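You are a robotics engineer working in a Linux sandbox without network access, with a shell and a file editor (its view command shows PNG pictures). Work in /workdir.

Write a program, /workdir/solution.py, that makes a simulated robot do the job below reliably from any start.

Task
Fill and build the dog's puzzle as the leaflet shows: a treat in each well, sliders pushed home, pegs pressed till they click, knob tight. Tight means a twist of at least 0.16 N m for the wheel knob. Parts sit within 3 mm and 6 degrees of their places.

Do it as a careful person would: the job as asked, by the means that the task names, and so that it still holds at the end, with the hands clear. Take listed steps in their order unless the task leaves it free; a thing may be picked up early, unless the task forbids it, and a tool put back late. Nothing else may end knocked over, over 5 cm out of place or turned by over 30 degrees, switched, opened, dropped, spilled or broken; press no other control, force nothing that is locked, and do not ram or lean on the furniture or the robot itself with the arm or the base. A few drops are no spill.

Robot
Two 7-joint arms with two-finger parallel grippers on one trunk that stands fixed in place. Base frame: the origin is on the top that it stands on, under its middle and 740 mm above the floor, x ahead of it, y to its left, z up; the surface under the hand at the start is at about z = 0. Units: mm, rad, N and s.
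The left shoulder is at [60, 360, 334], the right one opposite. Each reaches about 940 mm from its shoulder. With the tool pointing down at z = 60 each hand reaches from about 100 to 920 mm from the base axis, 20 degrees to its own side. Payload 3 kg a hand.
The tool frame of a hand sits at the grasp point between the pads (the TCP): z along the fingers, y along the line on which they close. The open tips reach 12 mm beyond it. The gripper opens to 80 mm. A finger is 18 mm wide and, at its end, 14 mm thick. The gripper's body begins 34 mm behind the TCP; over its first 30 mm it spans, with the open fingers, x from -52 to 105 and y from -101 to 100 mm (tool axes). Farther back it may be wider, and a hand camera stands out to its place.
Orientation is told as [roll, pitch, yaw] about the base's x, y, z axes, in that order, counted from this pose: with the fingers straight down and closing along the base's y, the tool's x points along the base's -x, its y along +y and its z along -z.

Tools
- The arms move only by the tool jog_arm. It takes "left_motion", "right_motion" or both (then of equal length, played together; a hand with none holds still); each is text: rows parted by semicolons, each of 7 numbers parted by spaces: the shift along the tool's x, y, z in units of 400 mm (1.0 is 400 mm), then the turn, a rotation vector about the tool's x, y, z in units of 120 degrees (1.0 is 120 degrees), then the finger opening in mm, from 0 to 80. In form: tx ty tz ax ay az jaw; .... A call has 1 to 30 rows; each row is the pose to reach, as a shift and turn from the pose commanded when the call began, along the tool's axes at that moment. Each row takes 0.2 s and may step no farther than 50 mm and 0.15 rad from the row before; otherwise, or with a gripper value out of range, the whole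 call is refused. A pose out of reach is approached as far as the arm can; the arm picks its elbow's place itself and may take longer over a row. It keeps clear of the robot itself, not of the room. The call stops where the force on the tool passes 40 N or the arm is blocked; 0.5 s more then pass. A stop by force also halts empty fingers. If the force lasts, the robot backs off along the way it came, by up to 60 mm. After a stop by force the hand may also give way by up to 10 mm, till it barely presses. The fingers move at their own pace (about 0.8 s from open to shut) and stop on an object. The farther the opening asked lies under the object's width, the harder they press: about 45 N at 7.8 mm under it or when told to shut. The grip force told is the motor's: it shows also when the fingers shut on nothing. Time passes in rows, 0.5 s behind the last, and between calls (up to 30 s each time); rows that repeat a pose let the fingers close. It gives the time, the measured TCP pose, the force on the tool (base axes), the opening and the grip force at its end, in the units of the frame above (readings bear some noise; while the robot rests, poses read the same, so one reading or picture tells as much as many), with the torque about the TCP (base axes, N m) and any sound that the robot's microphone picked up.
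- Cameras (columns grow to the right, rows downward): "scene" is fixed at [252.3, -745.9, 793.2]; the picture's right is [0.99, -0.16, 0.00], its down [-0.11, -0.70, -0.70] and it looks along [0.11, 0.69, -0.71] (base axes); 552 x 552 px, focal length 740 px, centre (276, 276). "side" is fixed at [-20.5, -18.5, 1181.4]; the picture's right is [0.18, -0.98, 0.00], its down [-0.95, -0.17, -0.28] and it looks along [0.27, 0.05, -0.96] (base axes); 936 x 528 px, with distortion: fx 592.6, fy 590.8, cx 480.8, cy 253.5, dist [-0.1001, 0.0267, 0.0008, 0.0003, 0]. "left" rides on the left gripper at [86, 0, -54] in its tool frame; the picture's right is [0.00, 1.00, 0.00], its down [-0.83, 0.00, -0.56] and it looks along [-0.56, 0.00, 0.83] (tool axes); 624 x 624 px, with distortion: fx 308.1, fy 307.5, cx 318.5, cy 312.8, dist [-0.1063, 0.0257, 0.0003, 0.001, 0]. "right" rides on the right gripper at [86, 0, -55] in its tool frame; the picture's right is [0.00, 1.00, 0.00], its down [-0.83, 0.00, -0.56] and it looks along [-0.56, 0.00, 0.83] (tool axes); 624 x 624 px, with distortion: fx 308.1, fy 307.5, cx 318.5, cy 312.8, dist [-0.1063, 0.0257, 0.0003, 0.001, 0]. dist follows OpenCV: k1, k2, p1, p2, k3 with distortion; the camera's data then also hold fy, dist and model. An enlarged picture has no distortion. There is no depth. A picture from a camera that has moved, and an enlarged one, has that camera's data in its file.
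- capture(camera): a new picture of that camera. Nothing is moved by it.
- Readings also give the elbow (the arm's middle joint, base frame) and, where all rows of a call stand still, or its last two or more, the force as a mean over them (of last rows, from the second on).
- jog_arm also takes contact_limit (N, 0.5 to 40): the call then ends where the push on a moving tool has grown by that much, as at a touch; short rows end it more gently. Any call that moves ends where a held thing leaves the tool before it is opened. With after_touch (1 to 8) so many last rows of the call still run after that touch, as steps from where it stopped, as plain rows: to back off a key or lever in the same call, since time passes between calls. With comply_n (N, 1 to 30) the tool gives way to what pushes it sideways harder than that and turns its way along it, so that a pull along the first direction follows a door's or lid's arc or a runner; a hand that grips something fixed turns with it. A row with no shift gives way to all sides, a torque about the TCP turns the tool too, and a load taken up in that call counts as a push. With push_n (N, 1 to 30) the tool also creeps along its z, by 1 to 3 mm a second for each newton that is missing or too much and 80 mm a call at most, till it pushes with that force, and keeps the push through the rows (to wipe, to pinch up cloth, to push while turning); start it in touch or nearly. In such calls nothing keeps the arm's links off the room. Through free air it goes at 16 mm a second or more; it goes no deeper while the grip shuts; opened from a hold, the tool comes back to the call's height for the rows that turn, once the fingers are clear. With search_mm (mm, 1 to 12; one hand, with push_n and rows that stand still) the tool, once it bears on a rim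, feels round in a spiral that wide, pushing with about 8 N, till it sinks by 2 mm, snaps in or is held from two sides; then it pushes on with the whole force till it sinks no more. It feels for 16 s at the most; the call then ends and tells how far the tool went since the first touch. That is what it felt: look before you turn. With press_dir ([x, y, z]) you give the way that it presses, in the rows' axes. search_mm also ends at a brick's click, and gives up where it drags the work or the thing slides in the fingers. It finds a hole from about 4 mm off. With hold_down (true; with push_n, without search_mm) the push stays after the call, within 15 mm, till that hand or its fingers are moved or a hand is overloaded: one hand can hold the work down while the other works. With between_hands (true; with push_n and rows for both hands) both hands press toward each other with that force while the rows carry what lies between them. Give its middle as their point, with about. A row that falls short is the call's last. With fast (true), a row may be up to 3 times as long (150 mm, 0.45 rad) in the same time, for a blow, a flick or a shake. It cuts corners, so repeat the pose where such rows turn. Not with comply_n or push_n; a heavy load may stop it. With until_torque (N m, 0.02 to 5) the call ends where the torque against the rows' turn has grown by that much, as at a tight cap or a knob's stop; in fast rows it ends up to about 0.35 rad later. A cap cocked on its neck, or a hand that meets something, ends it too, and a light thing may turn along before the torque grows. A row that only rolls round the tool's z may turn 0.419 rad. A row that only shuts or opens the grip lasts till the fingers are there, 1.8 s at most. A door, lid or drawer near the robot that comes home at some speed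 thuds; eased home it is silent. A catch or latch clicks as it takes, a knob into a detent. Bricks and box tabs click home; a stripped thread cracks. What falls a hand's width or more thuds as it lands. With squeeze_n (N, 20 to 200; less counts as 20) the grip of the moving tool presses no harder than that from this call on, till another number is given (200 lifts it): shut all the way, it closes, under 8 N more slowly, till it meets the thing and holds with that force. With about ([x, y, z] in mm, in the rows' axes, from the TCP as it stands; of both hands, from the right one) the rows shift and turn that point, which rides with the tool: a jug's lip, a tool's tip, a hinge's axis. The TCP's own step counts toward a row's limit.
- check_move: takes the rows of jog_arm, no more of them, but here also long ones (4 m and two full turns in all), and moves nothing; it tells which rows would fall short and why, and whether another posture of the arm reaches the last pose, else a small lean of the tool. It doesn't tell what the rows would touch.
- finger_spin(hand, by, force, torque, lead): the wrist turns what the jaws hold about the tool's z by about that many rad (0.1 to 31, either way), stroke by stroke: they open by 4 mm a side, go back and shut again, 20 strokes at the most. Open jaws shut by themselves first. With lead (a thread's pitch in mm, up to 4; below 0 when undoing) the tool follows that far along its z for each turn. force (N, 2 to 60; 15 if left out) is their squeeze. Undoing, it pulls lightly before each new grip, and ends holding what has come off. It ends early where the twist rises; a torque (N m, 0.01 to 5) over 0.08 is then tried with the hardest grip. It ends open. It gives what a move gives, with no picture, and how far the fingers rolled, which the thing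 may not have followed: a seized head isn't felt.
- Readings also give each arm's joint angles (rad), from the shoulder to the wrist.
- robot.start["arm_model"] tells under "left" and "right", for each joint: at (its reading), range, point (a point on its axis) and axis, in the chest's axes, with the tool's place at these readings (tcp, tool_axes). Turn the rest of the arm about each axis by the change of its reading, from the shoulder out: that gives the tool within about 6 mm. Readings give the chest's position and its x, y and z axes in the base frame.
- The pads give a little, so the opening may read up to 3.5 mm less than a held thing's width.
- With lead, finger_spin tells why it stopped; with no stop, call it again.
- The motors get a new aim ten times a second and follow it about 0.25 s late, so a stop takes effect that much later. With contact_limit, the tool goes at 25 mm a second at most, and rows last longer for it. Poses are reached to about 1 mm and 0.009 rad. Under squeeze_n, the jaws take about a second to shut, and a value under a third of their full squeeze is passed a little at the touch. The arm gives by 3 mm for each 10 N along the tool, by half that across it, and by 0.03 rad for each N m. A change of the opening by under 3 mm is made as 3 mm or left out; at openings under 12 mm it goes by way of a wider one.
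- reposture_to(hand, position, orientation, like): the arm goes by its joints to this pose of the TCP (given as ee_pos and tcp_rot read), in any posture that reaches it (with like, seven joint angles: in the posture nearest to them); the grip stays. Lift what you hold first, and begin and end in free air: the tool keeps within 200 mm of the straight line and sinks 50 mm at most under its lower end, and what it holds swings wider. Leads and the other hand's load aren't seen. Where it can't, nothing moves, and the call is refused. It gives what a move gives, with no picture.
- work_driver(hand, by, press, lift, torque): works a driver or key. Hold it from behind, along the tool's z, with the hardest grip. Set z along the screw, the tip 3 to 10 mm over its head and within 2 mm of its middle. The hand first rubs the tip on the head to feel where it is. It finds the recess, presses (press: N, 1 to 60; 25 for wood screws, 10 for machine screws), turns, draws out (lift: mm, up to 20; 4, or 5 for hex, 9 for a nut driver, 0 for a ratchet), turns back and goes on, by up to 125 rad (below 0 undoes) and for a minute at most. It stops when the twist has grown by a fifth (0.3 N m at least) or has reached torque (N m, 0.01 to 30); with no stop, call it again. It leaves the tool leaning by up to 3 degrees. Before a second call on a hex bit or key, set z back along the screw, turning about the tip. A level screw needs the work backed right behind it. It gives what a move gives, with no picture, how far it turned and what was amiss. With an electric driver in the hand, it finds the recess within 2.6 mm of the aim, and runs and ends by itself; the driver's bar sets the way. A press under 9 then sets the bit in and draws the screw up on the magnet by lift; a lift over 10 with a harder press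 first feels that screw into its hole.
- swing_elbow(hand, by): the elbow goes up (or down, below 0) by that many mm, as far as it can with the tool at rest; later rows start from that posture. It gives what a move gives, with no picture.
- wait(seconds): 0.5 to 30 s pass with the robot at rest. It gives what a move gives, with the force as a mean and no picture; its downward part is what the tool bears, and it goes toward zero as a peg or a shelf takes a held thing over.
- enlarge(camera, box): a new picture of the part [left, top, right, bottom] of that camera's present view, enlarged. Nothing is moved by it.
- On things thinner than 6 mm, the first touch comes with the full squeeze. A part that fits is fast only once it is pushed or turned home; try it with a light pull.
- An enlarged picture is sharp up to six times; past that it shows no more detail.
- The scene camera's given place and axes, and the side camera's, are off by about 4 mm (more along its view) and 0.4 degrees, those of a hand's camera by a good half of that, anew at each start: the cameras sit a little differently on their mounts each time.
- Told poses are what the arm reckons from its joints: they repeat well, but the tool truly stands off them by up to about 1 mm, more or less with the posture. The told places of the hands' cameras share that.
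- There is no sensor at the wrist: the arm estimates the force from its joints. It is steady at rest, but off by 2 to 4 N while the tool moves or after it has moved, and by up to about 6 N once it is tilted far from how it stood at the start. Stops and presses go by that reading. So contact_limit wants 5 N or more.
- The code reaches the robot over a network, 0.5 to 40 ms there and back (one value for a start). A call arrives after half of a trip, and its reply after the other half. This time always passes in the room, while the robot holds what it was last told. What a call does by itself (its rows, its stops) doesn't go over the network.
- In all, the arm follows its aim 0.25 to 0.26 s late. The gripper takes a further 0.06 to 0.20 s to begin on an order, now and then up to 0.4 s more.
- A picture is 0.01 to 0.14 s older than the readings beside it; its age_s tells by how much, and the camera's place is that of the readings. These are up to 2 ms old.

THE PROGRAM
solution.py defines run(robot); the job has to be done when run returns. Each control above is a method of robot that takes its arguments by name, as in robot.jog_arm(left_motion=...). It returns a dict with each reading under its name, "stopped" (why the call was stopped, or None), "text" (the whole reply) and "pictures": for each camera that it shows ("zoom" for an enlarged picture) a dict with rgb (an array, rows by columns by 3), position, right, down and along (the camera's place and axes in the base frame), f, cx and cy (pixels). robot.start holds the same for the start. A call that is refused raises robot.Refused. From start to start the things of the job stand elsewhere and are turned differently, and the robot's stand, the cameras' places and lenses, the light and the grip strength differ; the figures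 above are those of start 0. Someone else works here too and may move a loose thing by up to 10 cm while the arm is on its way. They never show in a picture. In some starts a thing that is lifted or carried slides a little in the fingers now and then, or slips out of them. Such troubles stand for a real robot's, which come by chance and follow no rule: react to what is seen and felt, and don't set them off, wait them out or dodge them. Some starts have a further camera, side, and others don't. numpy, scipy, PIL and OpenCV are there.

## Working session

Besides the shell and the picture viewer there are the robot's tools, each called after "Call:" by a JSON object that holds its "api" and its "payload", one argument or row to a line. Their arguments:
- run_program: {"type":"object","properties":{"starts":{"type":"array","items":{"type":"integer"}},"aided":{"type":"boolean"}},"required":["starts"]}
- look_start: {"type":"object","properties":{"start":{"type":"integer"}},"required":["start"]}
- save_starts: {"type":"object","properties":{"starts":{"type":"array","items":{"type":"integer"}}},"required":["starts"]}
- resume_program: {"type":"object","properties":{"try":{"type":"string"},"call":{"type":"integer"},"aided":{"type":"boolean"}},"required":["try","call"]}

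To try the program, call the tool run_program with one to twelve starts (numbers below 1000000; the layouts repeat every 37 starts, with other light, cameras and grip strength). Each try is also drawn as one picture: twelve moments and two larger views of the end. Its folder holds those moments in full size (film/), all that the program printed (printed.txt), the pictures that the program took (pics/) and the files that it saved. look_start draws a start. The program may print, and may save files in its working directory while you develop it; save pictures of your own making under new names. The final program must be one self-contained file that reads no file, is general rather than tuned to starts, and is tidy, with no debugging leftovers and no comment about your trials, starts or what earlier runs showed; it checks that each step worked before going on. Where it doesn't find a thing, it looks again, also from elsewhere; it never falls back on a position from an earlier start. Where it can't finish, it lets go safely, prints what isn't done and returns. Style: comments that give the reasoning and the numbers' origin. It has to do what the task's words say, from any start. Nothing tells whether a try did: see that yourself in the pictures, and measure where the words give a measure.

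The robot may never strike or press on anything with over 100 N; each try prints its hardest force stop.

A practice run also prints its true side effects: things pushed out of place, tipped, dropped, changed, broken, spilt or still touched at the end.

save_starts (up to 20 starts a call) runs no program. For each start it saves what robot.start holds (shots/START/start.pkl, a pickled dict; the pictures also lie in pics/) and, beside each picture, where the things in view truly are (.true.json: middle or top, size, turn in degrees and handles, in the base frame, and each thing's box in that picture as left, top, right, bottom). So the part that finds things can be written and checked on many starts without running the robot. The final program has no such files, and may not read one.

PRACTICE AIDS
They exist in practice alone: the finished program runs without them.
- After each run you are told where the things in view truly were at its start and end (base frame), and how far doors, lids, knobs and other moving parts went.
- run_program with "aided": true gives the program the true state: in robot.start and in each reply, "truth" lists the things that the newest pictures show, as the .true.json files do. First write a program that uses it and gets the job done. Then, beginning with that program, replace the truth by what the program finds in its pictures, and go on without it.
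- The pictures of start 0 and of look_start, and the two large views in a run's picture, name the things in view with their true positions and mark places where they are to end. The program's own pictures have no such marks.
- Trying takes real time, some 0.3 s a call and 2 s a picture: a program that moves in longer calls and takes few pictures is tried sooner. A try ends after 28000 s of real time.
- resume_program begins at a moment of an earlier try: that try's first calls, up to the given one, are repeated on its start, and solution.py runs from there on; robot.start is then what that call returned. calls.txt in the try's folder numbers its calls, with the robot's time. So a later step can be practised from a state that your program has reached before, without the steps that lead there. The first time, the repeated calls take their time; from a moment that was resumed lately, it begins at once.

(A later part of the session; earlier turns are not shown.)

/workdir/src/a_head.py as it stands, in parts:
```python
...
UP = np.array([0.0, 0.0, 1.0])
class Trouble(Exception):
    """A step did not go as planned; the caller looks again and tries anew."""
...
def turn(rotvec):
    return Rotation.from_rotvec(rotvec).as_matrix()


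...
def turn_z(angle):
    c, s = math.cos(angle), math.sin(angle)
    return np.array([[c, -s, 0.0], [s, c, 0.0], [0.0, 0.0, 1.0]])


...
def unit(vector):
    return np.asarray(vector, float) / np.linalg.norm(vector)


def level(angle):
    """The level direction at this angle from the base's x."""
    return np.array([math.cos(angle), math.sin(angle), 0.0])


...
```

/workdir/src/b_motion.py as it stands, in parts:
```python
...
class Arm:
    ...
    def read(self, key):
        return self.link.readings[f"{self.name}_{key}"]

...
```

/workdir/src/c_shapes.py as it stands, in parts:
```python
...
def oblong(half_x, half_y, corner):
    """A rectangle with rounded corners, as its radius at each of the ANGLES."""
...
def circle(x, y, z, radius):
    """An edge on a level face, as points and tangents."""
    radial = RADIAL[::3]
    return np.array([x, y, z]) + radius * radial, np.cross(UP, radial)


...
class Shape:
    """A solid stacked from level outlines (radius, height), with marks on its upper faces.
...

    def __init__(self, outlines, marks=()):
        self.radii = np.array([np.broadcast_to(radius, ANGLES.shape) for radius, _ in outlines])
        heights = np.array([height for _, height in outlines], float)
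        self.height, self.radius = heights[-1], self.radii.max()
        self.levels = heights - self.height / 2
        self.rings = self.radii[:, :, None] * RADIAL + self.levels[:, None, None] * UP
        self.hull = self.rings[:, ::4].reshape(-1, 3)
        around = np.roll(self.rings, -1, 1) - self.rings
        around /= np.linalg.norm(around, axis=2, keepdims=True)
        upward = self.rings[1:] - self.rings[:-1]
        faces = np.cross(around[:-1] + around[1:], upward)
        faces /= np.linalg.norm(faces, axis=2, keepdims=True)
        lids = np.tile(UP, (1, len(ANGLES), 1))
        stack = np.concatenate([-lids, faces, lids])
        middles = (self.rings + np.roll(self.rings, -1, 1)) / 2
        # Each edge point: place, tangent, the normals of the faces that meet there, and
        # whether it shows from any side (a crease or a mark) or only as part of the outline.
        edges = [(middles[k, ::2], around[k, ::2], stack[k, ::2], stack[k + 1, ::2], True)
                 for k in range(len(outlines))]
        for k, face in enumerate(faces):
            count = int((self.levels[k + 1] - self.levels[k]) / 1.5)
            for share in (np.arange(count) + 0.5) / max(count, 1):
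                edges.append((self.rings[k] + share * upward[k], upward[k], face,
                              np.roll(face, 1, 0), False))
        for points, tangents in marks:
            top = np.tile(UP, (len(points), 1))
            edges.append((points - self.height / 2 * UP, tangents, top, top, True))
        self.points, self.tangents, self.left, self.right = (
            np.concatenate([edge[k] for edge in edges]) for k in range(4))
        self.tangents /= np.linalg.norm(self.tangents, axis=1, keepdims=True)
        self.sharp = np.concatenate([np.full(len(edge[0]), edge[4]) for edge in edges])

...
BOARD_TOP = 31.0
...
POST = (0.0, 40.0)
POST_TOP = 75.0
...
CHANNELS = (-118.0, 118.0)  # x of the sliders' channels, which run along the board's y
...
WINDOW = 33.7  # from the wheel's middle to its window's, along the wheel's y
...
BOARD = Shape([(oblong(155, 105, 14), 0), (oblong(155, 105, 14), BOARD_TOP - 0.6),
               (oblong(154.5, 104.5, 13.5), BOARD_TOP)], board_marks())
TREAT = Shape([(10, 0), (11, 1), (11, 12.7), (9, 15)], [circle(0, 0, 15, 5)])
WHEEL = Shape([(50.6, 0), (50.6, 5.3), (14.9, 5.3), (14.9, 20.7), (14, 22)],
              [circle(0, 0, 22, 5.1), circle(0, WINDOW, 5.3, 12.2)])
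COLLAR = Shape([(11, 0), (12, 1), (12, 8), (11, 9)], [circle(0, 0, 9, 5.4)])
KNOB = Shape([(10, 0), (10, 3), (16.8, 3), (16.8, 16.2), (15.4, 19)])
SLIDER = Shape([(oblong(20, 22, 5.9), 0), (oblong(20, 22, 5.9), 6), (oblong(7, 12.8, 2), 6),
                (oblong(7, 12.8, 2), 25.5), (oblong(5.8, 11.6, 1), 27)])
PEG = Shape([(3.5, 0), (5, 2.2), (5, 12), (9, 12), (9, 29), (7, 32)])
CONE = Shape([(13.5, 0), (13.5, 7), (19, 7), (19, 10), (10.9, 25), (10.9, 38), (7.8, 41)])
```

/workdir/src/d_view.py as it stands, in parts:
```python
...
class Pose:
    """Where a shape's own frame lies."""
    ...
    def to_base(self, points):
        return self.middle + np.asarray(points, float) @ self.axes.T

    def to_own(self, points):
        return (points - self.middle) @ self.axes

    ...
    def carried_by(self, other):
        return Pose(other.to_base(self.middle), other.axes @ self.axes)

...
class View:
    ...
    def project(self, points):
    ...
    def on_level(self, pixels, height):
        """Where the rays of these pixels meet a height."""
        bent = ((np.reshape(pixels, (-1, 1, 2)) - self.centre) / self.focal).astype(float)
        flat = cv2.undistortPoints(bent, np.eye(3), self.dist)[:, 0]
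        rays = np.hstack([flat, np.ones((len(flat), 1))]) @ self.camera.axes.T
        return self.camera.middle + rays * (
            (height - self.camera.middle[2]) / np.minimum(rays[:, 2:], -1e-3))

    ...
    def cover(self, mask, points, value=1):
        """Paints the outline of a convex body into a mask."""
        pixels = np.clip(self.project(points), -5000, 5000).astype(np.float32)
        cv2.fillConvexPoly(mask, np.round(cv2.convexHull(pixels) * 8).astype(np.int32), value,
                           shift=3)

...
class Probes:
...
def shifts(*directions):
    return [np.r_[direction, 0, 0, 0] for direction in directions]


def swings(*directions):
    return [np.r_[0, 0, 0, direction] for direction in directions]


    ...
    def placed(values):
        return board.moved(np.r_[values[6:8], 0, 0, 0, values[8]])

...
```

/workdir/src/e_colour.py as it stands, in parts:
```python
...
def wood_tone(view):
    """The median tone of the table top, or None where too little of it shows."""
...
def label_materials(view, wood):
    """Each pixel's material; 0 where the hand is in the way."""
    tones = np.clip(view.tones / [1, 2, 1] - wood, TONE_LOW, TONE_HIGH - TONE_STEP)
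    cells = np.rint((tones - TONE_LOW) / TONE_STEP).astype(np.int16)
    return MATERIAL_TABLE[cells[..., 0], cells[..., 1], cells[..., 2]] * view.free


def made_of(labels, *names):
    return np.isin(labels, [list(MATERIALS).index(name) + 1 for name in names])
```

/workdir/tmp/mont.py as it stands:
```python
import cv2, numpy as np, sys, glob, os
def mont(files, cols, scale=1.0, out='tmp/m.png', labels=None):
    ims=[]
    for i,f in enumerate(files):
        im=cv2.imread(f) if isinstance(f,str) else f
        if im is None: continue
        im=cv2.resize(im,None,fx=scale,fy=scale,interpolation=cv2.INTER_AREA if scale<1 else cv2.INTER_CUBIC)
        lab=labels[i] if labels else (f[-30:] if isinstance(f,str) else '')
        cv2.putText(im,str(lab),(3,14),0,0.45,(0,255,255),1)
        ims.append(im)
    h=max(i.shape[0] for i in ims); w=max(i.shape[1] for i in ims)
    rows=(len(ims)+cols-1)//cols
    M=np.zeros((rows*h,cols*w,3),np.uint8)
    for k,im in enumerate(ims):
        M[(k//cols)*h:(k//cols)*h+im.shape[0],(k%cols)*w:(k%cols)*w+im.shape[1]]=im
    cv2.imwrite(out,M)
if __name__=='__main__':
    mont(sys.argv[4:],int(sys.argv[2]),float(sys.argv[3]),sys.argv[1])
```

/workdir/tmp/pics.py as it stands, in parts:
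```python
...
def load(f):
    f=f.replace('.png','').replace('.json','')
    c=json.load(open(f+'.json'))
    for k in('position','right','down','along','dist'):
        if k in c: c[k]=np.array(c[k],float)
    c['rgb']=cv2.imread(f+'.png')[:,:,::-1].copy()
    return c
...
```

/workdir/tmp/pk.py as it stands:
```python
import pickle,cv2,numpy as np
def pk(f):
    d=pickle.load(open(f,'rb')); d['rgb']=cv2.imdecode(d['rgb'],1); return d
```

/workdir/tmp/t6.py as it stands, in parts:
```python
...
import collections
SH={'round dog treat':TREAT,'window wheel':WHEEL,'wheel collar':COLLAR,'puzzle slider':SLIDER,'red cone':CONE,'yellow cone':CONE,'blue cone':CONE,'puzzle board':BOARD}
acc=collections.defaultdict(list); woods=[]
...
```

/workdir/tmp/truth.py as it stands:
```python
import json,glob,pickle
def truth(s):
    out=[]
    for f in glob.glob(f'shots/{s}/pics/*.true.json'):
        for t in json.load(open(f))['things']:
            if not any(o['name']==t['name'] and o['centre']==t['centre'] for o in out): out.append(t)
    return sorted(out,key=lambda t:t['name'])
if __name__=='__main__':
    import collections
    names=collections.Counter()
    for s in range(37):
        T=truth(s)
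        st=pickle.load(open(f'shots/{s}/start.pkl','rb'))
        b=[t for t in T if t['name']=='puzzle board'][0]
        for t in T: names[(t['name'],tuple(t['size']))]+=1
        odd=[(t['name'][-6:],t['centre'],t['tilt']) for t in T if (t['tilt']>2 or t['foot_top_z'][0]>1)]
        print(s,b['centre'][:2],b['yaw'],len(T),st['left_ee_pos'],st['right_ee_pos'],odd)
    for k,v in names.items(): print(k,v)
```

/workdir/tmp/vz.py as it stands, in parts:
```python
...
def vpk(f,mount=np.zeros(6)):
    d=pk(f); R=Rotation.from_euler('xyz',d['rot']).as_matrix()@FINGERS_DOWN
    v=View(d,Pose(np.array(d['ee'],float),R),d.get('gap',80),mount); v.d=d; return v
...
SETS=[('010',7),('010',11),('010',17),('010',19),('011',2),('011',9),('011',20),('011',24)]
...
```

View /workdir/tmp/m1.png

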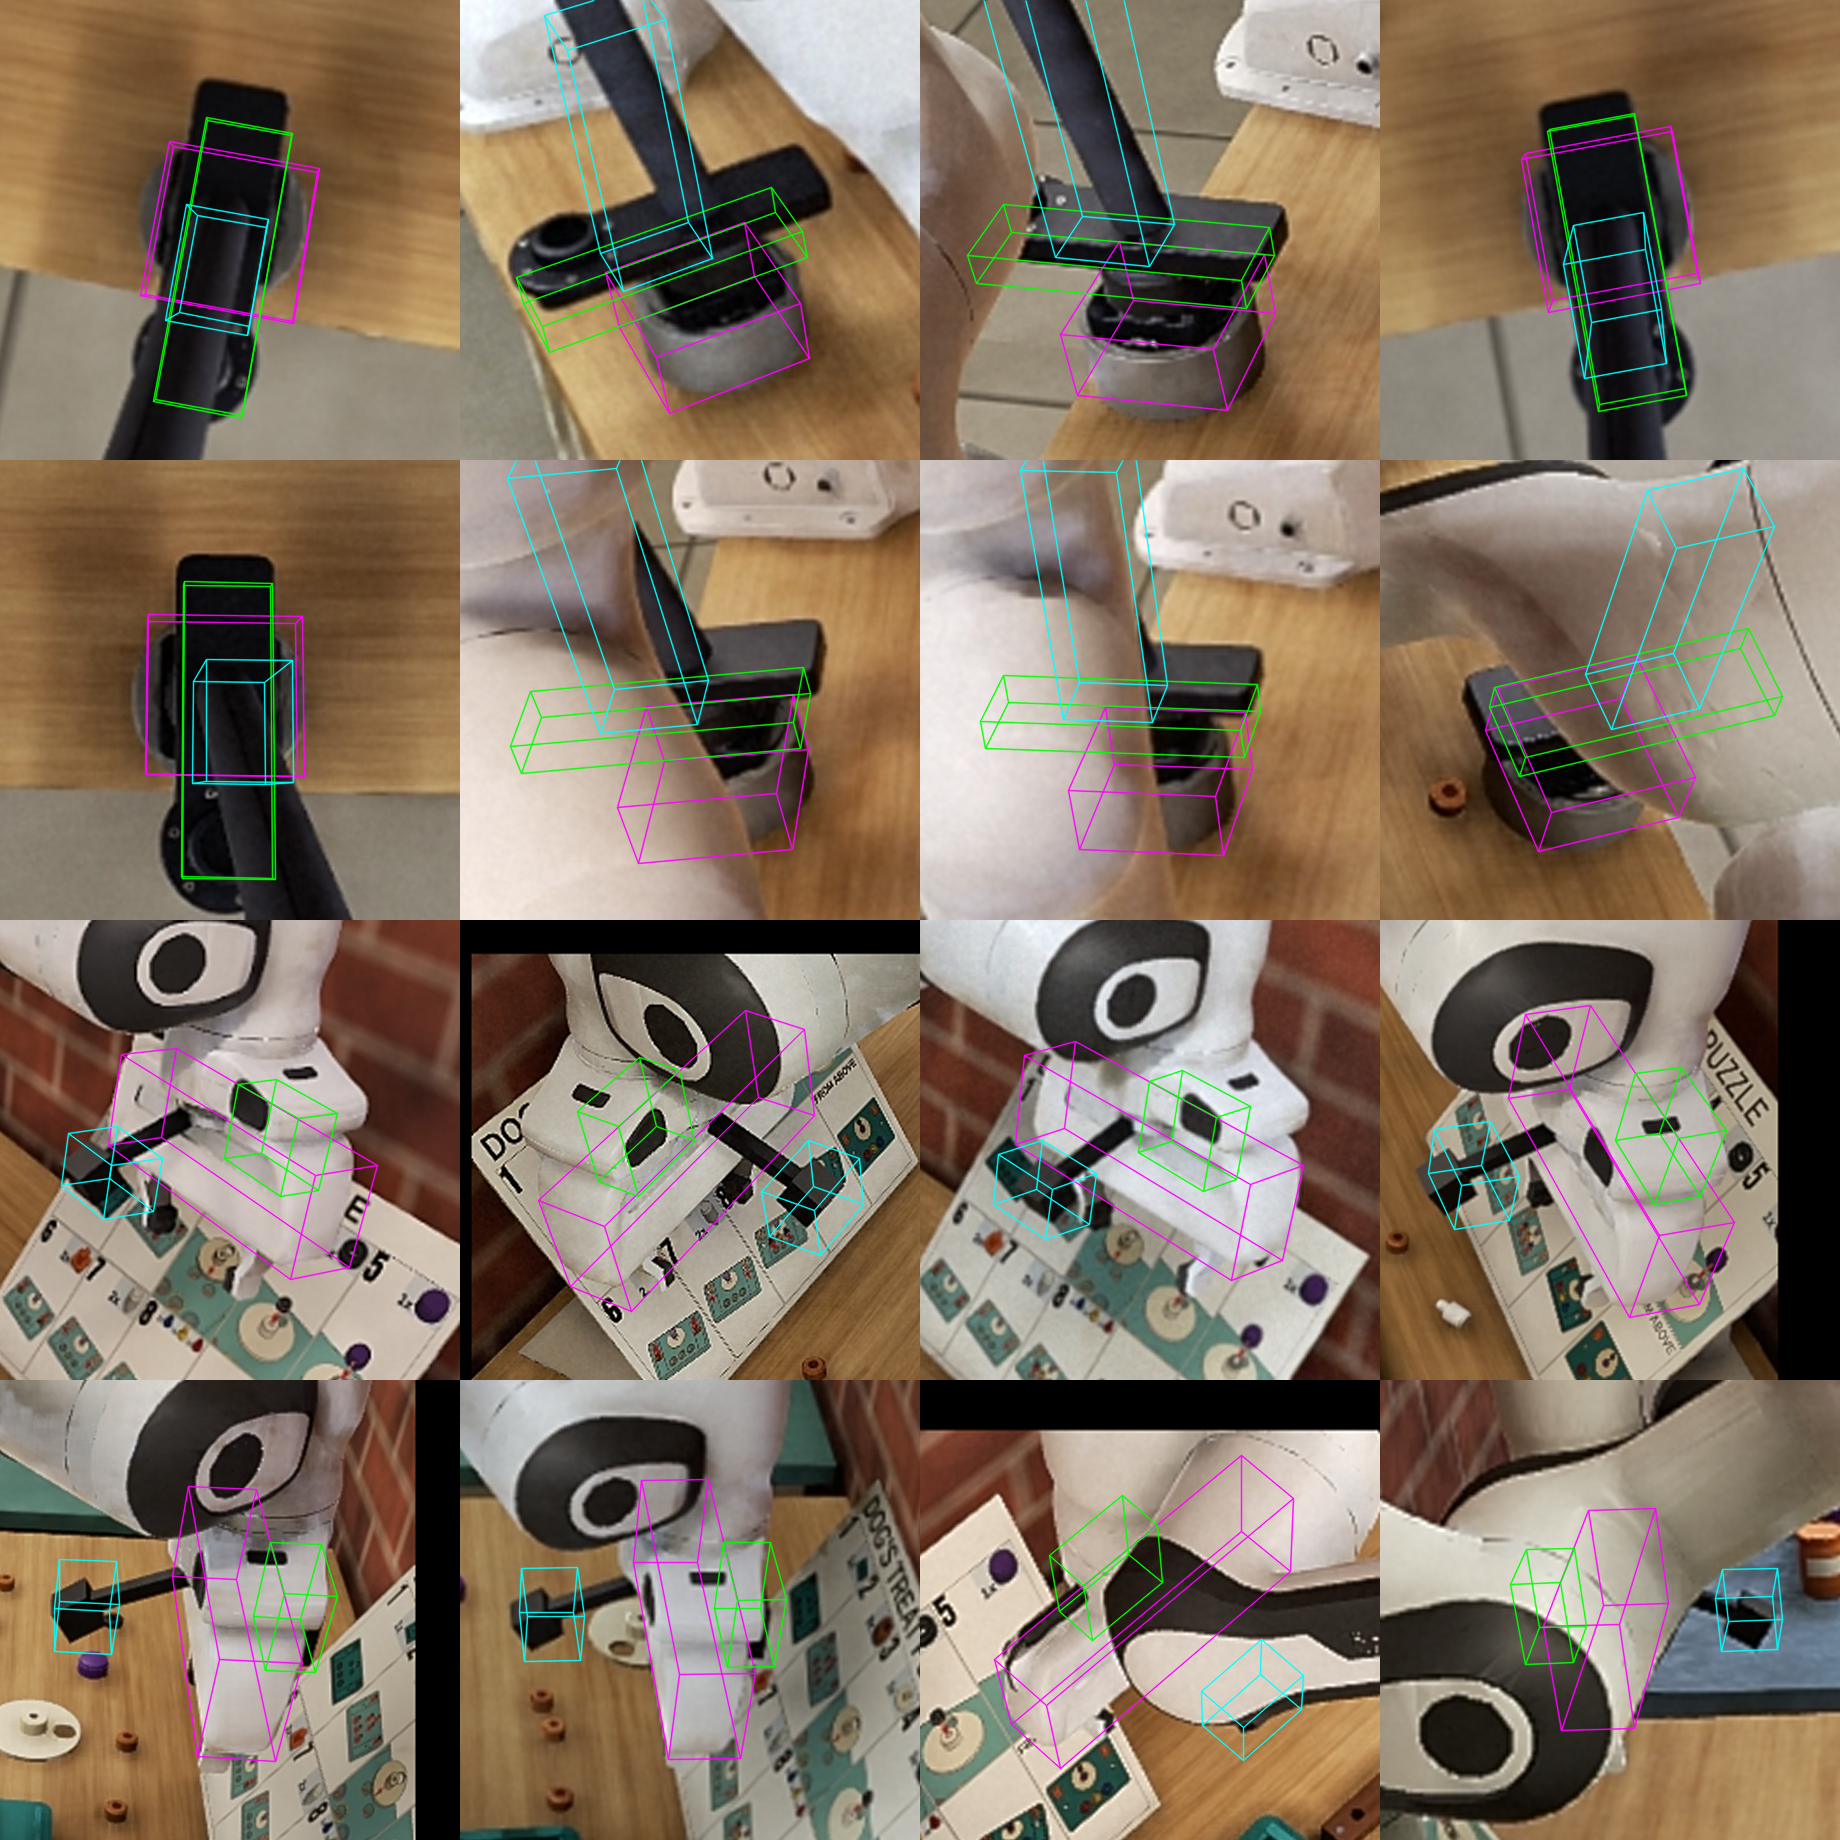

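```bash
cd /workdir && python3 - <<'E'
import re
p='src/c_shapes.py'; s=open(p).read()
s=s.replace('''    def __init__(self, outlines, marks=()):
''','''    def __init__(self, outlines, marks=(), window=None):
''')
s=s.replace('''        self.hull = self.rings[:, ::4].reshape(-1, 3)
''','''        self.hull = self.rings[:, ::4].reshape(-1, 3)
        self.slices = [self.rings[k:k + 2, ::2].reshape(-1, 3)
                       for k in np.flatnonzero(np.diff(heights))]
        self.window = None if window is None else window[0] - self.height / 2 * UP
''')
s=s.replace("for points, tangents in marks:","for points, tangents in [*marks, *([window] if window else [])]:")
s=s.replace("[circle(0, 0, 22, 5.1), circle(0, WINDOW, 5.3, 12.2)])","[circle(0, 0, 22, 5.1)], window=circle(0, WINDOW, 5.3, 12.2))")
s=s.replace('''(10.9, 38), (7.8, 41)])
''','''(10.9, 38), (7.8, 41)])
PAD = Shape([(oblong(110, 55, 1), 0), (oblong(110, 55, 1), 8.5)])
RACK = Shape([(oblong(60, 14, 1), 0), (oblong(60, 14, 1), 20)])
''')
open(p,'w').write(s)
E
cat > src/f_find.py <<'E'
# ---------------------------------------------------------------------------------------------
# Finding a part in a picture
# ---------------------------------------------------------------------------------------------

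X_AXIS, Y_AXIS = np.eye(3)[:2]


@dataclass(eq=False)
class Kind:
    """A sort of loose part."""
    name: str
    count: int
    shape: Shape
    materials: tuple  # its own, then those that its shaded sides may pass for
    grip: float  # the height above its foot at which the pads are to bear
    widths: tuple  # there, along its own x, and along y too if it is not round
    tilts: tuple = ()  # the turns (degrees, about its own x and y) at which it can also lie
    period: float = 0.0  # the turn about its axis after which it looks the same; 0 for any

    def rests(self):
        """The axes of all the ways it may lie, in steps that the edge fit can bridge."""
        upright = np.arange(0, self.period - 0.01, math.radians(15)) if self.period else [0]
        found = [turn_z(yaw) for yaw in upright]
        for tilt in self.tilts:
            yaws = np.arange(0, 6.2, math.radians(30)) if tilt[0] < 180 or self.period else [0]
            found += [turn_z(yaw) @ turn(np.radians([*tilt, 0])) for yaw in yaws]
        return found

    def resting(self, place, axes, floor):
        """The pose over this place with the lowest point on the floor."""
        depth = -(self.shape.hull @ axes[2]).min()
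        return Pose(np.array([place[0], place[1], floor + depth]), axes)


# A treat may also lean on an edge. A fallen cone or slider lies on its rim and its head, which
# gives the odd angles.
KINDS = {kind.name: kind for kind in [
    Kind("wheel", 1, WHEEL, ("pale",), 14.5, (29.8,), (), 2 * math.pi),
    Kind("slider", 2, SLIDER, ("orange", "treat"), 16.5, (14, 25.6),
         ((115, 0), (0, 124), (180, 0)), math.pi),
    Kind("red cone", 1, CONE, ("red", "orange", "treat"), 30, (21.8,), ((106, 0), (180, 0))),
    Kind("yellow cone", 1, CONE, ("yellow",), 30, (21.8,), ((106, 0), (180, 0))),
    Kind("blue cone", 1, CONE, ("blue",), 30, (21.8,), ((106, 0), (180, 0))),
    Kind("knob", 1, KNOB, ("purple",), 11, (33.6,), ((90, 0), (180, 0))),
    Kind("treat", 8, TREAT, ("treat", "orange", "red"), 11, (22,), ((35, 0), (90, 0), (180, 0))),
    Kind("peg", 2, PEG, ("pale",), 23, (18,), ((90, 0), (180, 0))),
    Kind("collar", 1, COLLAR, ("black",), 8.5, (24,), ((90, 0),)),
]}


@dataclass(eq=False)
class Thing:
    kind: Kind
    pose: Pose

    def bodies(self):
        """Its convex pieces."""
        return [self.pose.to_base(piece) for piece in self.kind.shape.slices]

    @property
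    def foot(self):
        return self.pose.to_base(self.kind.shape.hull)[:, 2].min()

    def outline(self, view):
        mask = np.zeros_like(view.free)
        for body in self.bodies():
            view.cover(mask, body)
        if self.kind.shape.window is not None:
            view.cover(mask, self.pose.to_base(self.kind.shape.window), 0)
        return mask & view.free


def centroid(mask):
    moments = cv2.moments(mask, True)
    return np.array([moments["m10"], moments["m01"]]) / max(moments["m00"], 1)


def patch_near(view, kind, guess):
    """The pixels of a kind's colours round the guess, following their middle a little way."""
    scale, centre = view.scale(guess), view.project(guess)
    size = np.ones((max(1, round(scale)),) * 2, np.uint8)
    mask = cv2.morphologyEx(made_of(view.labels, *kind.materials), cv2.MORPH_OPEN, size)
    reach = np.linalg.norm(kind.shape.hull, axis=1).max() + 2
    for slack in (6, 3, 1):
        disc = np.zeros_like(mask)
        cv2.circle(disc, [int(value) for value in centre], int((reach + slack) * scale), 1, -1)
        patch = mask & disc
        centre = centroid(patch) if patch.any() else centre
    return patch


def overlap(outline, patch):
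    return cv2.countNonZero(outline & patch) / max(cv2.countNonZero(outline | patch), 1)


def refine(view, thing, floors, covers):
    """Fits a thing's edges and sets it on the nearest of the floors. Gives the edge score."""
    kind, pose = thing.kind, thing.pose
    sight = unit(pose.middle - view.camera.middle)
    across = unit(np.cross(UP, pose.axes[:, 2]) + 1e-6 * X_AXIS)
    flat = abs(pose.axes[2, 2]) > 0.999
    turns = swings(0.2 * UP) if kind.period or not flat else []
    if kind.name == "treat":
        turns = swings(0.25 * across, 0.25 * np.cross(pose.axes[:, 2], across))
    level_shifts = shifts(2 * X_AXIS, 2 * Y_AXIS)
    # Only its size tells how far off it is: good to some 2 mm, enough to choose the floor.
    thing.pose, _ = fit([view], kind.shape, pose, level_shifts + shifts(5 * sight) + turns,
                        (4.0, 2.0), covers)
    if kind.name == "treat" and abs(thing.pose.axes[2, 2]) > math.cos(0.2):
        thing.pose.axes, turns = pose.axes if flat else np.eye(3), []
    floor = min(floors, key=lambda height: abs(height - thing.foot))
    thing.pose.middle = thing.pose.middle + sight * (floor - thing.foot) / sight[2]
    thing.pose, score = fit([view], kind.shape, thing.pose, level_shifts + turns, (), covers)
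    return score


def locate(view, kind, guess, floors, covers=(), known=None):
    """The thing of this kind near the guess in an enlarged view, or None.

    Each way it may lie is laid over the patch of its colour, and those that match best have
    their edges fitted. A pose that is known from an earlier look is tried first.
    """
    patch = patch_near(view, kind, guess)
    if not patch.any():
        return None
    centre, trials = centroid(patch), []
    for axes in ([known.axes] if known else []) + kind.rests():
        thing = Thing(kind, kind.resting(guess, axes, floors[0]))
        for _ in range(2):
            seen, wanted = view.on_level([centroid(thing.outline(view)), centre],
                                         thing.pose.middle[2])
            thing.pose.middle = thing.pose.middle + np.clip(wanted - seen, -25, 25)
        trials.append((overlap(thing.outline(view), patch), thing))
    first = [trials.pop(0)] if known or not kind.period else []
    best, best_score = None, 0.0
    for rank, (_, thing) in enumerate(first + sorted(trials, key=lambda trial: -trial[0])[:12]):
        edges = refine(view, thing, floors, covers)
        thing.edges, thing.cover = edges, overlap(thing.outline(view), patch)
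        score = edges * thing.cover
        if score > best_score + 0.01:
            best, best_score = thing, score
        if best_score > 0.62 or (rank > 3 and kind.name != "treat"):
            break
    return best if best_score > 0.25 else None


E
cat > src/g_scene.py <<'E'
# ---------------------------------------------------------------------------------------------
# The table, seen from above
# ---------------------------------------------------------------------------------------------

CELL = 3.0
CORNER = np.array([-90.0, -930.0])  # the maps cover all that the arms can reach
MAP = np.stack(np.broadcast_arrays(np.arange(CORNER[0], 930, CELL)[:, None],
                                   np.arange(CORNER[1], 930, CELL), 0.0), -1)


def from_above(view, height, hidden=()):
    """A view's materials on the map, as if all lay at this height; 0 where it doesn't see."""
    labels = view.labels.copy()
    for body in hidden:
        view.cover(labels, body, 0)
    points = MAP + height * UP
    labels = cv2.remap(labels, view.project(points).astype(np.float32), None, cv2.INTER_NEAREST)
    away = points - view.camera.middle
    return labels * (np.hypot(away[..., 0], away[..., 1]) < -2 * away[..., 2])  # up to 63 degrees


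def stencil(half_x, half_y=None, yaw=0.0):
    """A filter for a disc or an oblong: the mean inside, less that in a 12 mm rim round it."""
    count = math.ceil((math.hypot(half_x, half_y or 0) + 15) / CELL)
    x, y = np.mgrid[-count:count + 1, -count:count + 1] * CELL
    if half_y is None:
        outside = np.hypot(x, y) - half_x
    else:
        c, s = math.cos(yaw), math.sin(yaw)
        outside = np.maximum(abs(c * x + s * y) - half_x, abs(c * y - s * x) - half_y)
    inner, rim = outside <= 0, (outside > 3) & (outside <= 15)
    return (inner / inner.sum() - rim / rim.sum()).astype(np.float32)


def best_oblong(image, half_x, half_y, yaws):
    """The score, place and yaw of the oblong that stands out most in a map."""
    best = (-1.0, None, None)
    for yaw in yaws:
        scores = cv2.filter2D(image.astype(np.float32), -1, stencil(half_x, half_y, yaw),
                              borderType=cv2.BORDER_CONSTANT)
        cell = np.unravel_index(scores.argmax(), scores.shape)
        if scores[cell] > best[0]:
            best = (scores[cell], MAP[cell], yaw)
    return best


def merged(views, height, materials, hidden=()):
    """On the map, 1 where the views see these materials and -1 where any of them sees wood.

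    Wood wins, since a tall thing hides a different stretch of it from each viewpoint.
    """
    maps = np.array([from_above(view, height, hidden) for view in views])
    return np.where(made_of(maps, "wood").any(0), -1, made_of(maps, *materials).any(0))


def drum(x, y, radius, top):
    return np.vstack([circle(x, y, z, radius)[0] for z in (0, top)])


TALL = 250.0  # whatever reaches this height counts as endless
# The robot's own parts that stand on the table: the mast's foot, plate and pole, and each
# arm's column with its base plate.
ROBOT_BODIES = [drum(0, 0, 54, 60), box((-115, 76), (-30, 30), (0, 110)),
                box((-90, 22), (-24, 24), (0, TALL)),
                *(drum(60, y, 84, TALL) for y in (-360, 360)),
                *(box((-90, 60), (y - 105, y + 105), (0, 110)) for y in (-360, 360))]


def board_bodies():
    bodies = [BOARD.hull + BOARD.height / 2 * UP, drum(*POST, 4.5, POST_TOP)]
    for x in CHANNELS:
        bodies.append(box((x - 26, x + 26), (84, 89), (0, 40.6)))
        for side in (-1, 1):
            bodies += [box((x + side * 20.6, x + side * 26), (-91, 5), (0, 37.5)),
                       box((x + side * 15.3, x + side * 26), (4, 89), (0, 40.6))]
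    return bodies


BOARD_BODIES = board_bodies()
LEVEL_FREEDOM = shifts(3 * X_AXIS, 3 * Y_AXIS) + swings(0.02 * UP)


class Scene:
    """What is known of the things on the table."""

    def __init__(self):
        self.table = None  # on the map
        self.board = None  # a Pose with its origin on the table top
        self.pad = None
        self.fixtures = list(ROBOT_BODIES)
        self.leaflet = []
        self.loose = []
        self.placed = {}  # the name of a place -> the Thing there, in the board's frame

    def placed_things(self):
        return [Thing(thing.kind, thing.pose.carried_by(self.board))
                for thing in self.placed.values()]

    def board_bodies(self):
        return [self.board.to_base(body) for body in BOARD_BODIES] + [
            body for thing in self.placed_things() for body in thing.bodies()]

    def bodies(self, without=None):
        pad = [self.pad.to_base(PAD.hull)] if self.pad else []
        return self.fixtures + self.leaflet + pad + self.board_bodies() + [
            body for thing in self.loose if thing is not without for body in thing.bodies()]

    def missing(self, kind):
        known = self.loose + list(self.placed.values())
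        return kind.count - sum(thing.kind is kind for thing in known)

    def floors(self, place):
        """The heights that a thing may rest on here, the likeliest first."""
        if (abs(self.board.to_own(place)[:2]) < [155, 105]).all():
            return [BOARD_TOP]
        # The pad and the collar, on which a treat may sit, are both about 8.7 mm thick.
        on_pad = self.pad and (abs(self.pad.to_own(place)[:2]) < [110, 55]).all()
        return [8.7, 0.0] if on_pad else [0.0, 8.7]

    def find_table(self, views):
        """The table is the convex hull of the largest stretch of wood."""
        wood = (merged(views, 0, ()) < 0).astype(np.uint8)
        wood = cv2.morphologyEx(wood, cv2.MORPH_OPEN, np.ones((15, 15), np.uint8))
        stretches = cv2.findContours(wood, cv2.RETR_EXTERNAL, cv2.CHAIN_APPROX_SIMPLE)[0]
        large = [stretch for stretch in stretches if cv2.contourArea(stretch) * CELL ** 2 > 4e4]
        if not large:
            raise Trouble("the table is not seen")
        self.table = cv2.fillConvexPoly(np.zeros_like(wood), cv2.convexHull(np.vstack(large)), 1)

    def fit_board(self, views, board, reaches, covers=()):
        """The board's pose and score, fitted with all that stands on it masked out."""
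        covers = [*covers, *(board.to_base(body) for thing in self.placed.values()
                             for body in thing.bodies() if thing.kind.name != "treat")]
        lift = BOARD.height / 2 * UP
        pose, score = fit(views, BOARD, Pose(board.middle + lift, board.axes), LEVEL_FREEDOM,
                          reaches, covers)
        return Pose(pose.middle - lift, pose.axes), score

    def find_board(self, views, covers=()):
        """Looks for the board anywhere; its wells and rails tell which way round it lies."""
        teal = merged(views, BOARD_TOP, ("teal",), covers) * self.table
        strength, place, yaw = best_oblong(teal, 155, 105, np.radians(np.arange(0, 180, 5)))
        board, score = max((self.fit_board(views, Pose(place, turn_z(yaw + flip)), (20, 8, 3),
                                           covers) for flip in (0, math.pi)), key=lambda f: f[1])
        if strength < 0.6 or score < 0.3:
            raise Trouble("the board is not seen")
        self.board = board
        return strength, score

    def find_leaflet(self, views):
        """The leaflet is a card of 420 by 297 mm that leans back at 55 degrees."""
        card = merged(views, 0, ("pale", "teal"), self.fixtures + self.board_bodies())
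        strength, place, yaw = best_oblong(card * self.table, 60, 210,
                                           np.radians(np.arange(-30, 31, 3)))
        foot = Pose(place - 60 * level(yaw), turn_z(yaw))
        self.leaflet = [foot.to_base(box((x - 8, 190), (-220, 220), (0, (x + 10) * 1.43)))
                        for x in range(0, 170, 10)] if strength > 0.8 else []
        return strength

    def find_flat(self, views, shape, material, half_x, half_y):
        hidden = self.fixtures + self.leaflet + self.board_bodies()
        image = merged(views, shape.height, (material,), hidden) * self.table
        strength, place, yaw = best_oblong(image, half_x, half_y, np.radians(np.arange(0, 180, 6)))
        start = Pose(place + shape.height / 2 * UP, turn_z(yaw))
        pose, score = fit(views, shape, start, LEVEL_FREEDOM, (8, 3))
        print(material, strength, score)
        return pose if strength > 0.8 else None

    def find_fixtures(self, views):
        """The leaflet, the pad and the pegs' rack take no part, but are in the hands' way."""
        print('leaflet', self.find_leaflet(views))
        self.pad = self.find_flat(views, PAD, "pale", 110, 55)
        rack = self.find_flat(views, RACK, "rack", 60, 14)
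        self.fixtures = ROBOT_BODIES + ([rack.to_base(RACK.hull)] if rack else [])

    def sightings(self, view, kind, on_board=False):
        """Places where a view shows a patch like this kind's, with their strength."""
        hidden = self.fixtures + self.leaflet + [
            body for thing in self.loose + self.placed_things() for body in thing.bodies()]
        if not on_board:
            hidden += self.board_bodies()
        if self.pad and "pale" in kind.materials:
            hidden.append(self.pad.to_base(PAD.hull * 1.03))
        height = kind.shape.height / 2
        image = made_of(from_above(view, height, hidden), kind.materials[0]) * self.table
        scores = cv2.filter2D(image.astype(np.float32), -1, stencil(kind.shape.radius))
        peaks = scores == ndimage.maximum_filter(scores, math.ceil(1.6 * kind.shape.radius / CELL))
        return [(scores[cell], MAP[cell] + height * UP)
                for cell in zip(*np.nonzero(peaks & (scores > 0.15)))]


E
sed -i 's/    return np.isin(labels, \[list(MATERIALS).index(name) + 1 for name in names\])/    numbers = [list(MATERIALS).index(name) + 1 for name in names]\n    return np.isin(labels, numbers).astype(np.uint8)/' src/e_colour.py
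sed -i 's/\[a-e\]_/[a-i]_/' tmp/vz.py
cat > tmp/t12.py <<'E'
exec(open('tmp/vz.py').read())
mounts=pickle.load(open('/workdir/tmp/mounts.pkl','rb'))
ims=[]
for run,s in SETS:
    V=[vpk(f'runs/{run}_start{s}/s{H}{k}.pkl') for H in 'LR' for k in(0,1)]
    for v in V: v.labels=label_materials(v,wood_tone(v))
    S=Scene(); t0=time.time(); S.find_table(V); t1=time.time(); r=S.find_board(V); t2=time.time(); S.find_fixtures(V); t3=time.time()
    b=[t for t in truth(s) if 'board' in t['name']][0]
    print(s,r,S.board.middle.round(1),round(math.degrees(S.board.yaw),1),b['centre'],b['yaw'],np.round([t1-t0,t2-t1,t3-t2],2))
    for k in KINDS.values():
        c=sorted([(round(float(a),2),p[:2].astype(int).tolist()) for v in V[::2] for a,p in S.sightings(v,k)],reverse=True)
        print('   ',k.name,[a for a,p in c[:k.count*2+3]])
    for v in V[::2]:
        im=v.rgb[...,::-1].copy()
        for B in S.bodies(): cv2.polylines(im,[cv2.convexHull(np.clip(v.project(B),-5000,5000).astype(np.int32))],True,(255,0,255),1)
        ims.append(im)
mont(ims,4,0.75,'tmp/m1.png')
E
python3 tmp/t12.py
```

```text
leaflet 1.1636841
pale 1.8482741 0.654588948576007
rack 1.7209983 0.8024598275155052
7 (np.float32(1.5745438), 0.6472156663144283) [385.3 -28.7   0. ] -87.2 [384.0, -25.0, 37.0] -88.0 [0.13 1.05 1.63]
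    wheel [0.93, 0.19, 0.19, 0.19, 0.19]
    slider [0.81, 0.77, 0.54, 0.54, 0.54]
    red cone [0.75]
    yellow cone [0.95]
    blue cone [0.67, 0.67, 0.67]
    knob [0.99]
    treat [0.96, 0.96, 0.95, 0.93, 0.92, 0.91, 0.9, 0.89, 0.85, 0.77, 0.44, 0.4, 0.35, 0.35, 0.35, 0.26, 0.2, 0.2, 0.2]
    peg [0.91, 0.86, 0.86, 0.86, 0.8, 0.77, 0.75]
    collar [0.47, 0.36, 0.18, 0.18, 0.18]
leaflet 1.1424254
pale 1.8404047 0.5852622885721913
rack 1.8157182 0.7900121364333544
11 (np.float32(1.7237139), 0.6232423493201037) [ 317.4 -124.     0. ] 2.7 [315.0, -123.0, 37.0] 3.0 [0.11 0.97 1.57]
    wheel [0.94, 0.93, 0.15, 0.15, 0.15]
    slider [0.72, 0.49, 0.49, 0.49, 0.49, 0.49, 0.49]
    red cone [0.78]
    yellow cone [0.89]
    blue cone [0.72, 0.72]
    knob [0.99]
    treat [1.0, 0.99, 0.98, 0.97, 0.93, 0.92, 0.91, 0.9, 0.89, 0.89, 0.71, 0.69, 0.69, 0.68, 0.2, 0.2, 0.2, 0.2, 0.2]
    peg [0.89, 0.89, 0.81, 0.78, 0.75, 0.73, 0.7]
    collar [0.43, 0.43, 0.43, 0.26, 0.21]
leaflet 1.2229421
pale 1.8245966 0.5717488221951552
rack 1.7767178 0.5690219946892406
17 (np.float32(1.7042211), 0.5388801678804762) [ 267.  -164.6    0. ] -175.6 [274.0, -168.0, 37.0] -176.0 [0.08 0.74 1.19]
    wheel [0.95, 0.94]
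    slider [0.8, 0.69]
    red cone [0.82, 0.82]
    yellow cone [0.97]
    blue cone [0.73]
    knob [0.98]
    treat [0.99, 0.99, 0.98, 0.98, 0.97, 0.96, 0.96, 0.94, 0.93, 0.93, 0.82, 0.29, 0.29, 0.26, 0.24, 0.19, 0.18, 0.18, 0.18]
    peg [0.93, 0.91, 0.86, 0.86, 0.8, 0.77, 0.75]
    collar [0.69, 0.45, 0.45, 0.45, 0.29]
leaflet 1.2155669
pale 2.0 0.7822020031331279
rack 1.4796748 0.585324851802771
19 (np.float32(1.9233773), 0.7010808509677431) [382.1 265.3   0. ] -86.1 [381.0, 264.0, 37.0] -86.0 [0.1  0.98 1.48]
    wheel [0.91]
    slider [0.71, 0.55, 0.5, 0.34]
    red cone [0.82, 0.73, 0.73]
    yellow cone [0.91, 0.79]
    blue cone [0.79, 0.52, 0.52, 0.52]
    knob [0.98]
    treat [0.98, 0.95, 0.9, 0.89, 0.89, 0.89, 0.84, 0.79, 0.79, 0.74, 0.7, 0.67, 0.57, 0.54, 0.54, 0.36, 0.33, 0.33, 0.33]
    peg [0.87, 0.87, 0.84, 0.84, 0.84, 0.84, 0.8]
    collar [0.76, 0.43, 0.43, 0.43, 0.4]
leaflet 1.1676178
pale 1.9918549 0.6898462646551132
rack 1.7900712 0.7607773677094642
2 (np.float32(1.7021201), 0.5534592610569066) [ 352.  -122.5    0. ] -87.0 [355.0, -122.0, 37.0] -87.0 [0.11 0.82 1.21]
    wheel [0.93, 0.89]
    slider [0.74, 0.69]
    red cone [0.66, 0.66, 0.66]
    yellow cone [0.9]
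    blue cone [0.71]
    knob [0.98, 0.92]
    treat [0.98, 0.96, 0.95, 0.94, 0.94, 0.93, 0.93, 0.93, 0.91, 0.91, 0.82, 0.79, 0.34, 0.26, 0.26, 0.26, 0.26, 0.25, 0.21]
    peg [0.88, 0.88, 0.88, 0.82, 0.81, 0.74, 0.72]
    collar [0.24, 0.22, 0.22, 0.22, 0.22]
leaflet 1.2542357
pale 1.7386048 0.6232255622652917
rack 1.5669202 0.7005993653634935
9 (np.float32(1.7478657), 0.6498936661509012) [321.1 159.8   0. ] 178.8 [326.0, 163.0, 37.0] 179.0 [0.08 0.82 1.22]
    wheel [0.94]
    slider [0.64, 0.64, 0.64, 0.6, 0.6, 0.6]
    red cone [0.79]
    yellow cone [0.86, 0.83]
    blue cone [0.77, 0.77]
    knob [1.0]
    treat [1.0, 1.0, 0.98, 0.96, 0.96, 0.94, 0.91, 0.89, 0.87, 0.87, 0.72, 0.6, 0.47, 0.42, 0.38, 0.38, 0.38, 0.38, 0.25]
    peg [0.83, 0.83, 0.79, 0.78, 0.78, 0.78, 0.75]
    collar [0.67, 0.67, 0.27, 0.27, 0.2]
leaflet 1.1493453
pale 1.8962752 0.6646615418824967
rack 1.6531439 0.7011433363145027
20 (np.float32(1.9445782), 0.6700963672312322) [ 313.3 -209.     0. ] -84.8 [315.0, -210.0, 37.0] -85.0 [0.08 0.75 1.15]
    wheel [0.91, 0.91, 0.91, 0.2, 0.2]
    slider [0.68, 0.68, 0.68, 0.16, 0.16, 0.16, 0.16]
    red cone [0.75, 0.75]
    yellow cone [0.89]
    blue cone [0.75]
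    knob [1.0, 0.55, 0.55]
    treat [0.98, 0.95, 0.93, 0.92, 0.92, 0.91, 0.91, 0.91, 0.86, 0.83, 0.82, 0.82, 0.78, 0.74, 0.68, 0.56, 0.55, 0.31, 0.31]
    peg [0.85, 0.85, 0.85, 0.84, 0.71, 0.69, 0.66]
    collar [0.94, 0.71, 0.71, 0.26, 0.26]
leaflet 1.2118134
pale 1.8901234 0.7693801333258555
rack 1.757551 0.8499456361828969
24 (np.float32(1.6205344), 0.6073507365531922) [249.  -25.3   0. ] -2.9 [248.0, -25.0, 37.0] -3.0 [0.08 0.95 1.52]
    wheel [0.93, 0.17, 0.17, 0.17, 0.17]
    slider [0.74, 0.69]
    red cone [0.68, 0.68, 0.68, 0.68]
    yellow cone [0.89]
    blue cone [0.79]
    knob [1.0]
    treat [0.98, 0.98, 0.96, 0.91, 0.91, 0.89, 0.89, 0.89, 0.87, 0.85, 0.8, 0.41, 0.41, 0.41, 0.27, 0.27, 0.27, 0.27, 0.27]
    peg [0.87, 0.85, 0.83, 0.83, 0.82, 0.82, 0.78]
    collar [0.59, 0.59, 0.28, 0.24, 0.22]
```

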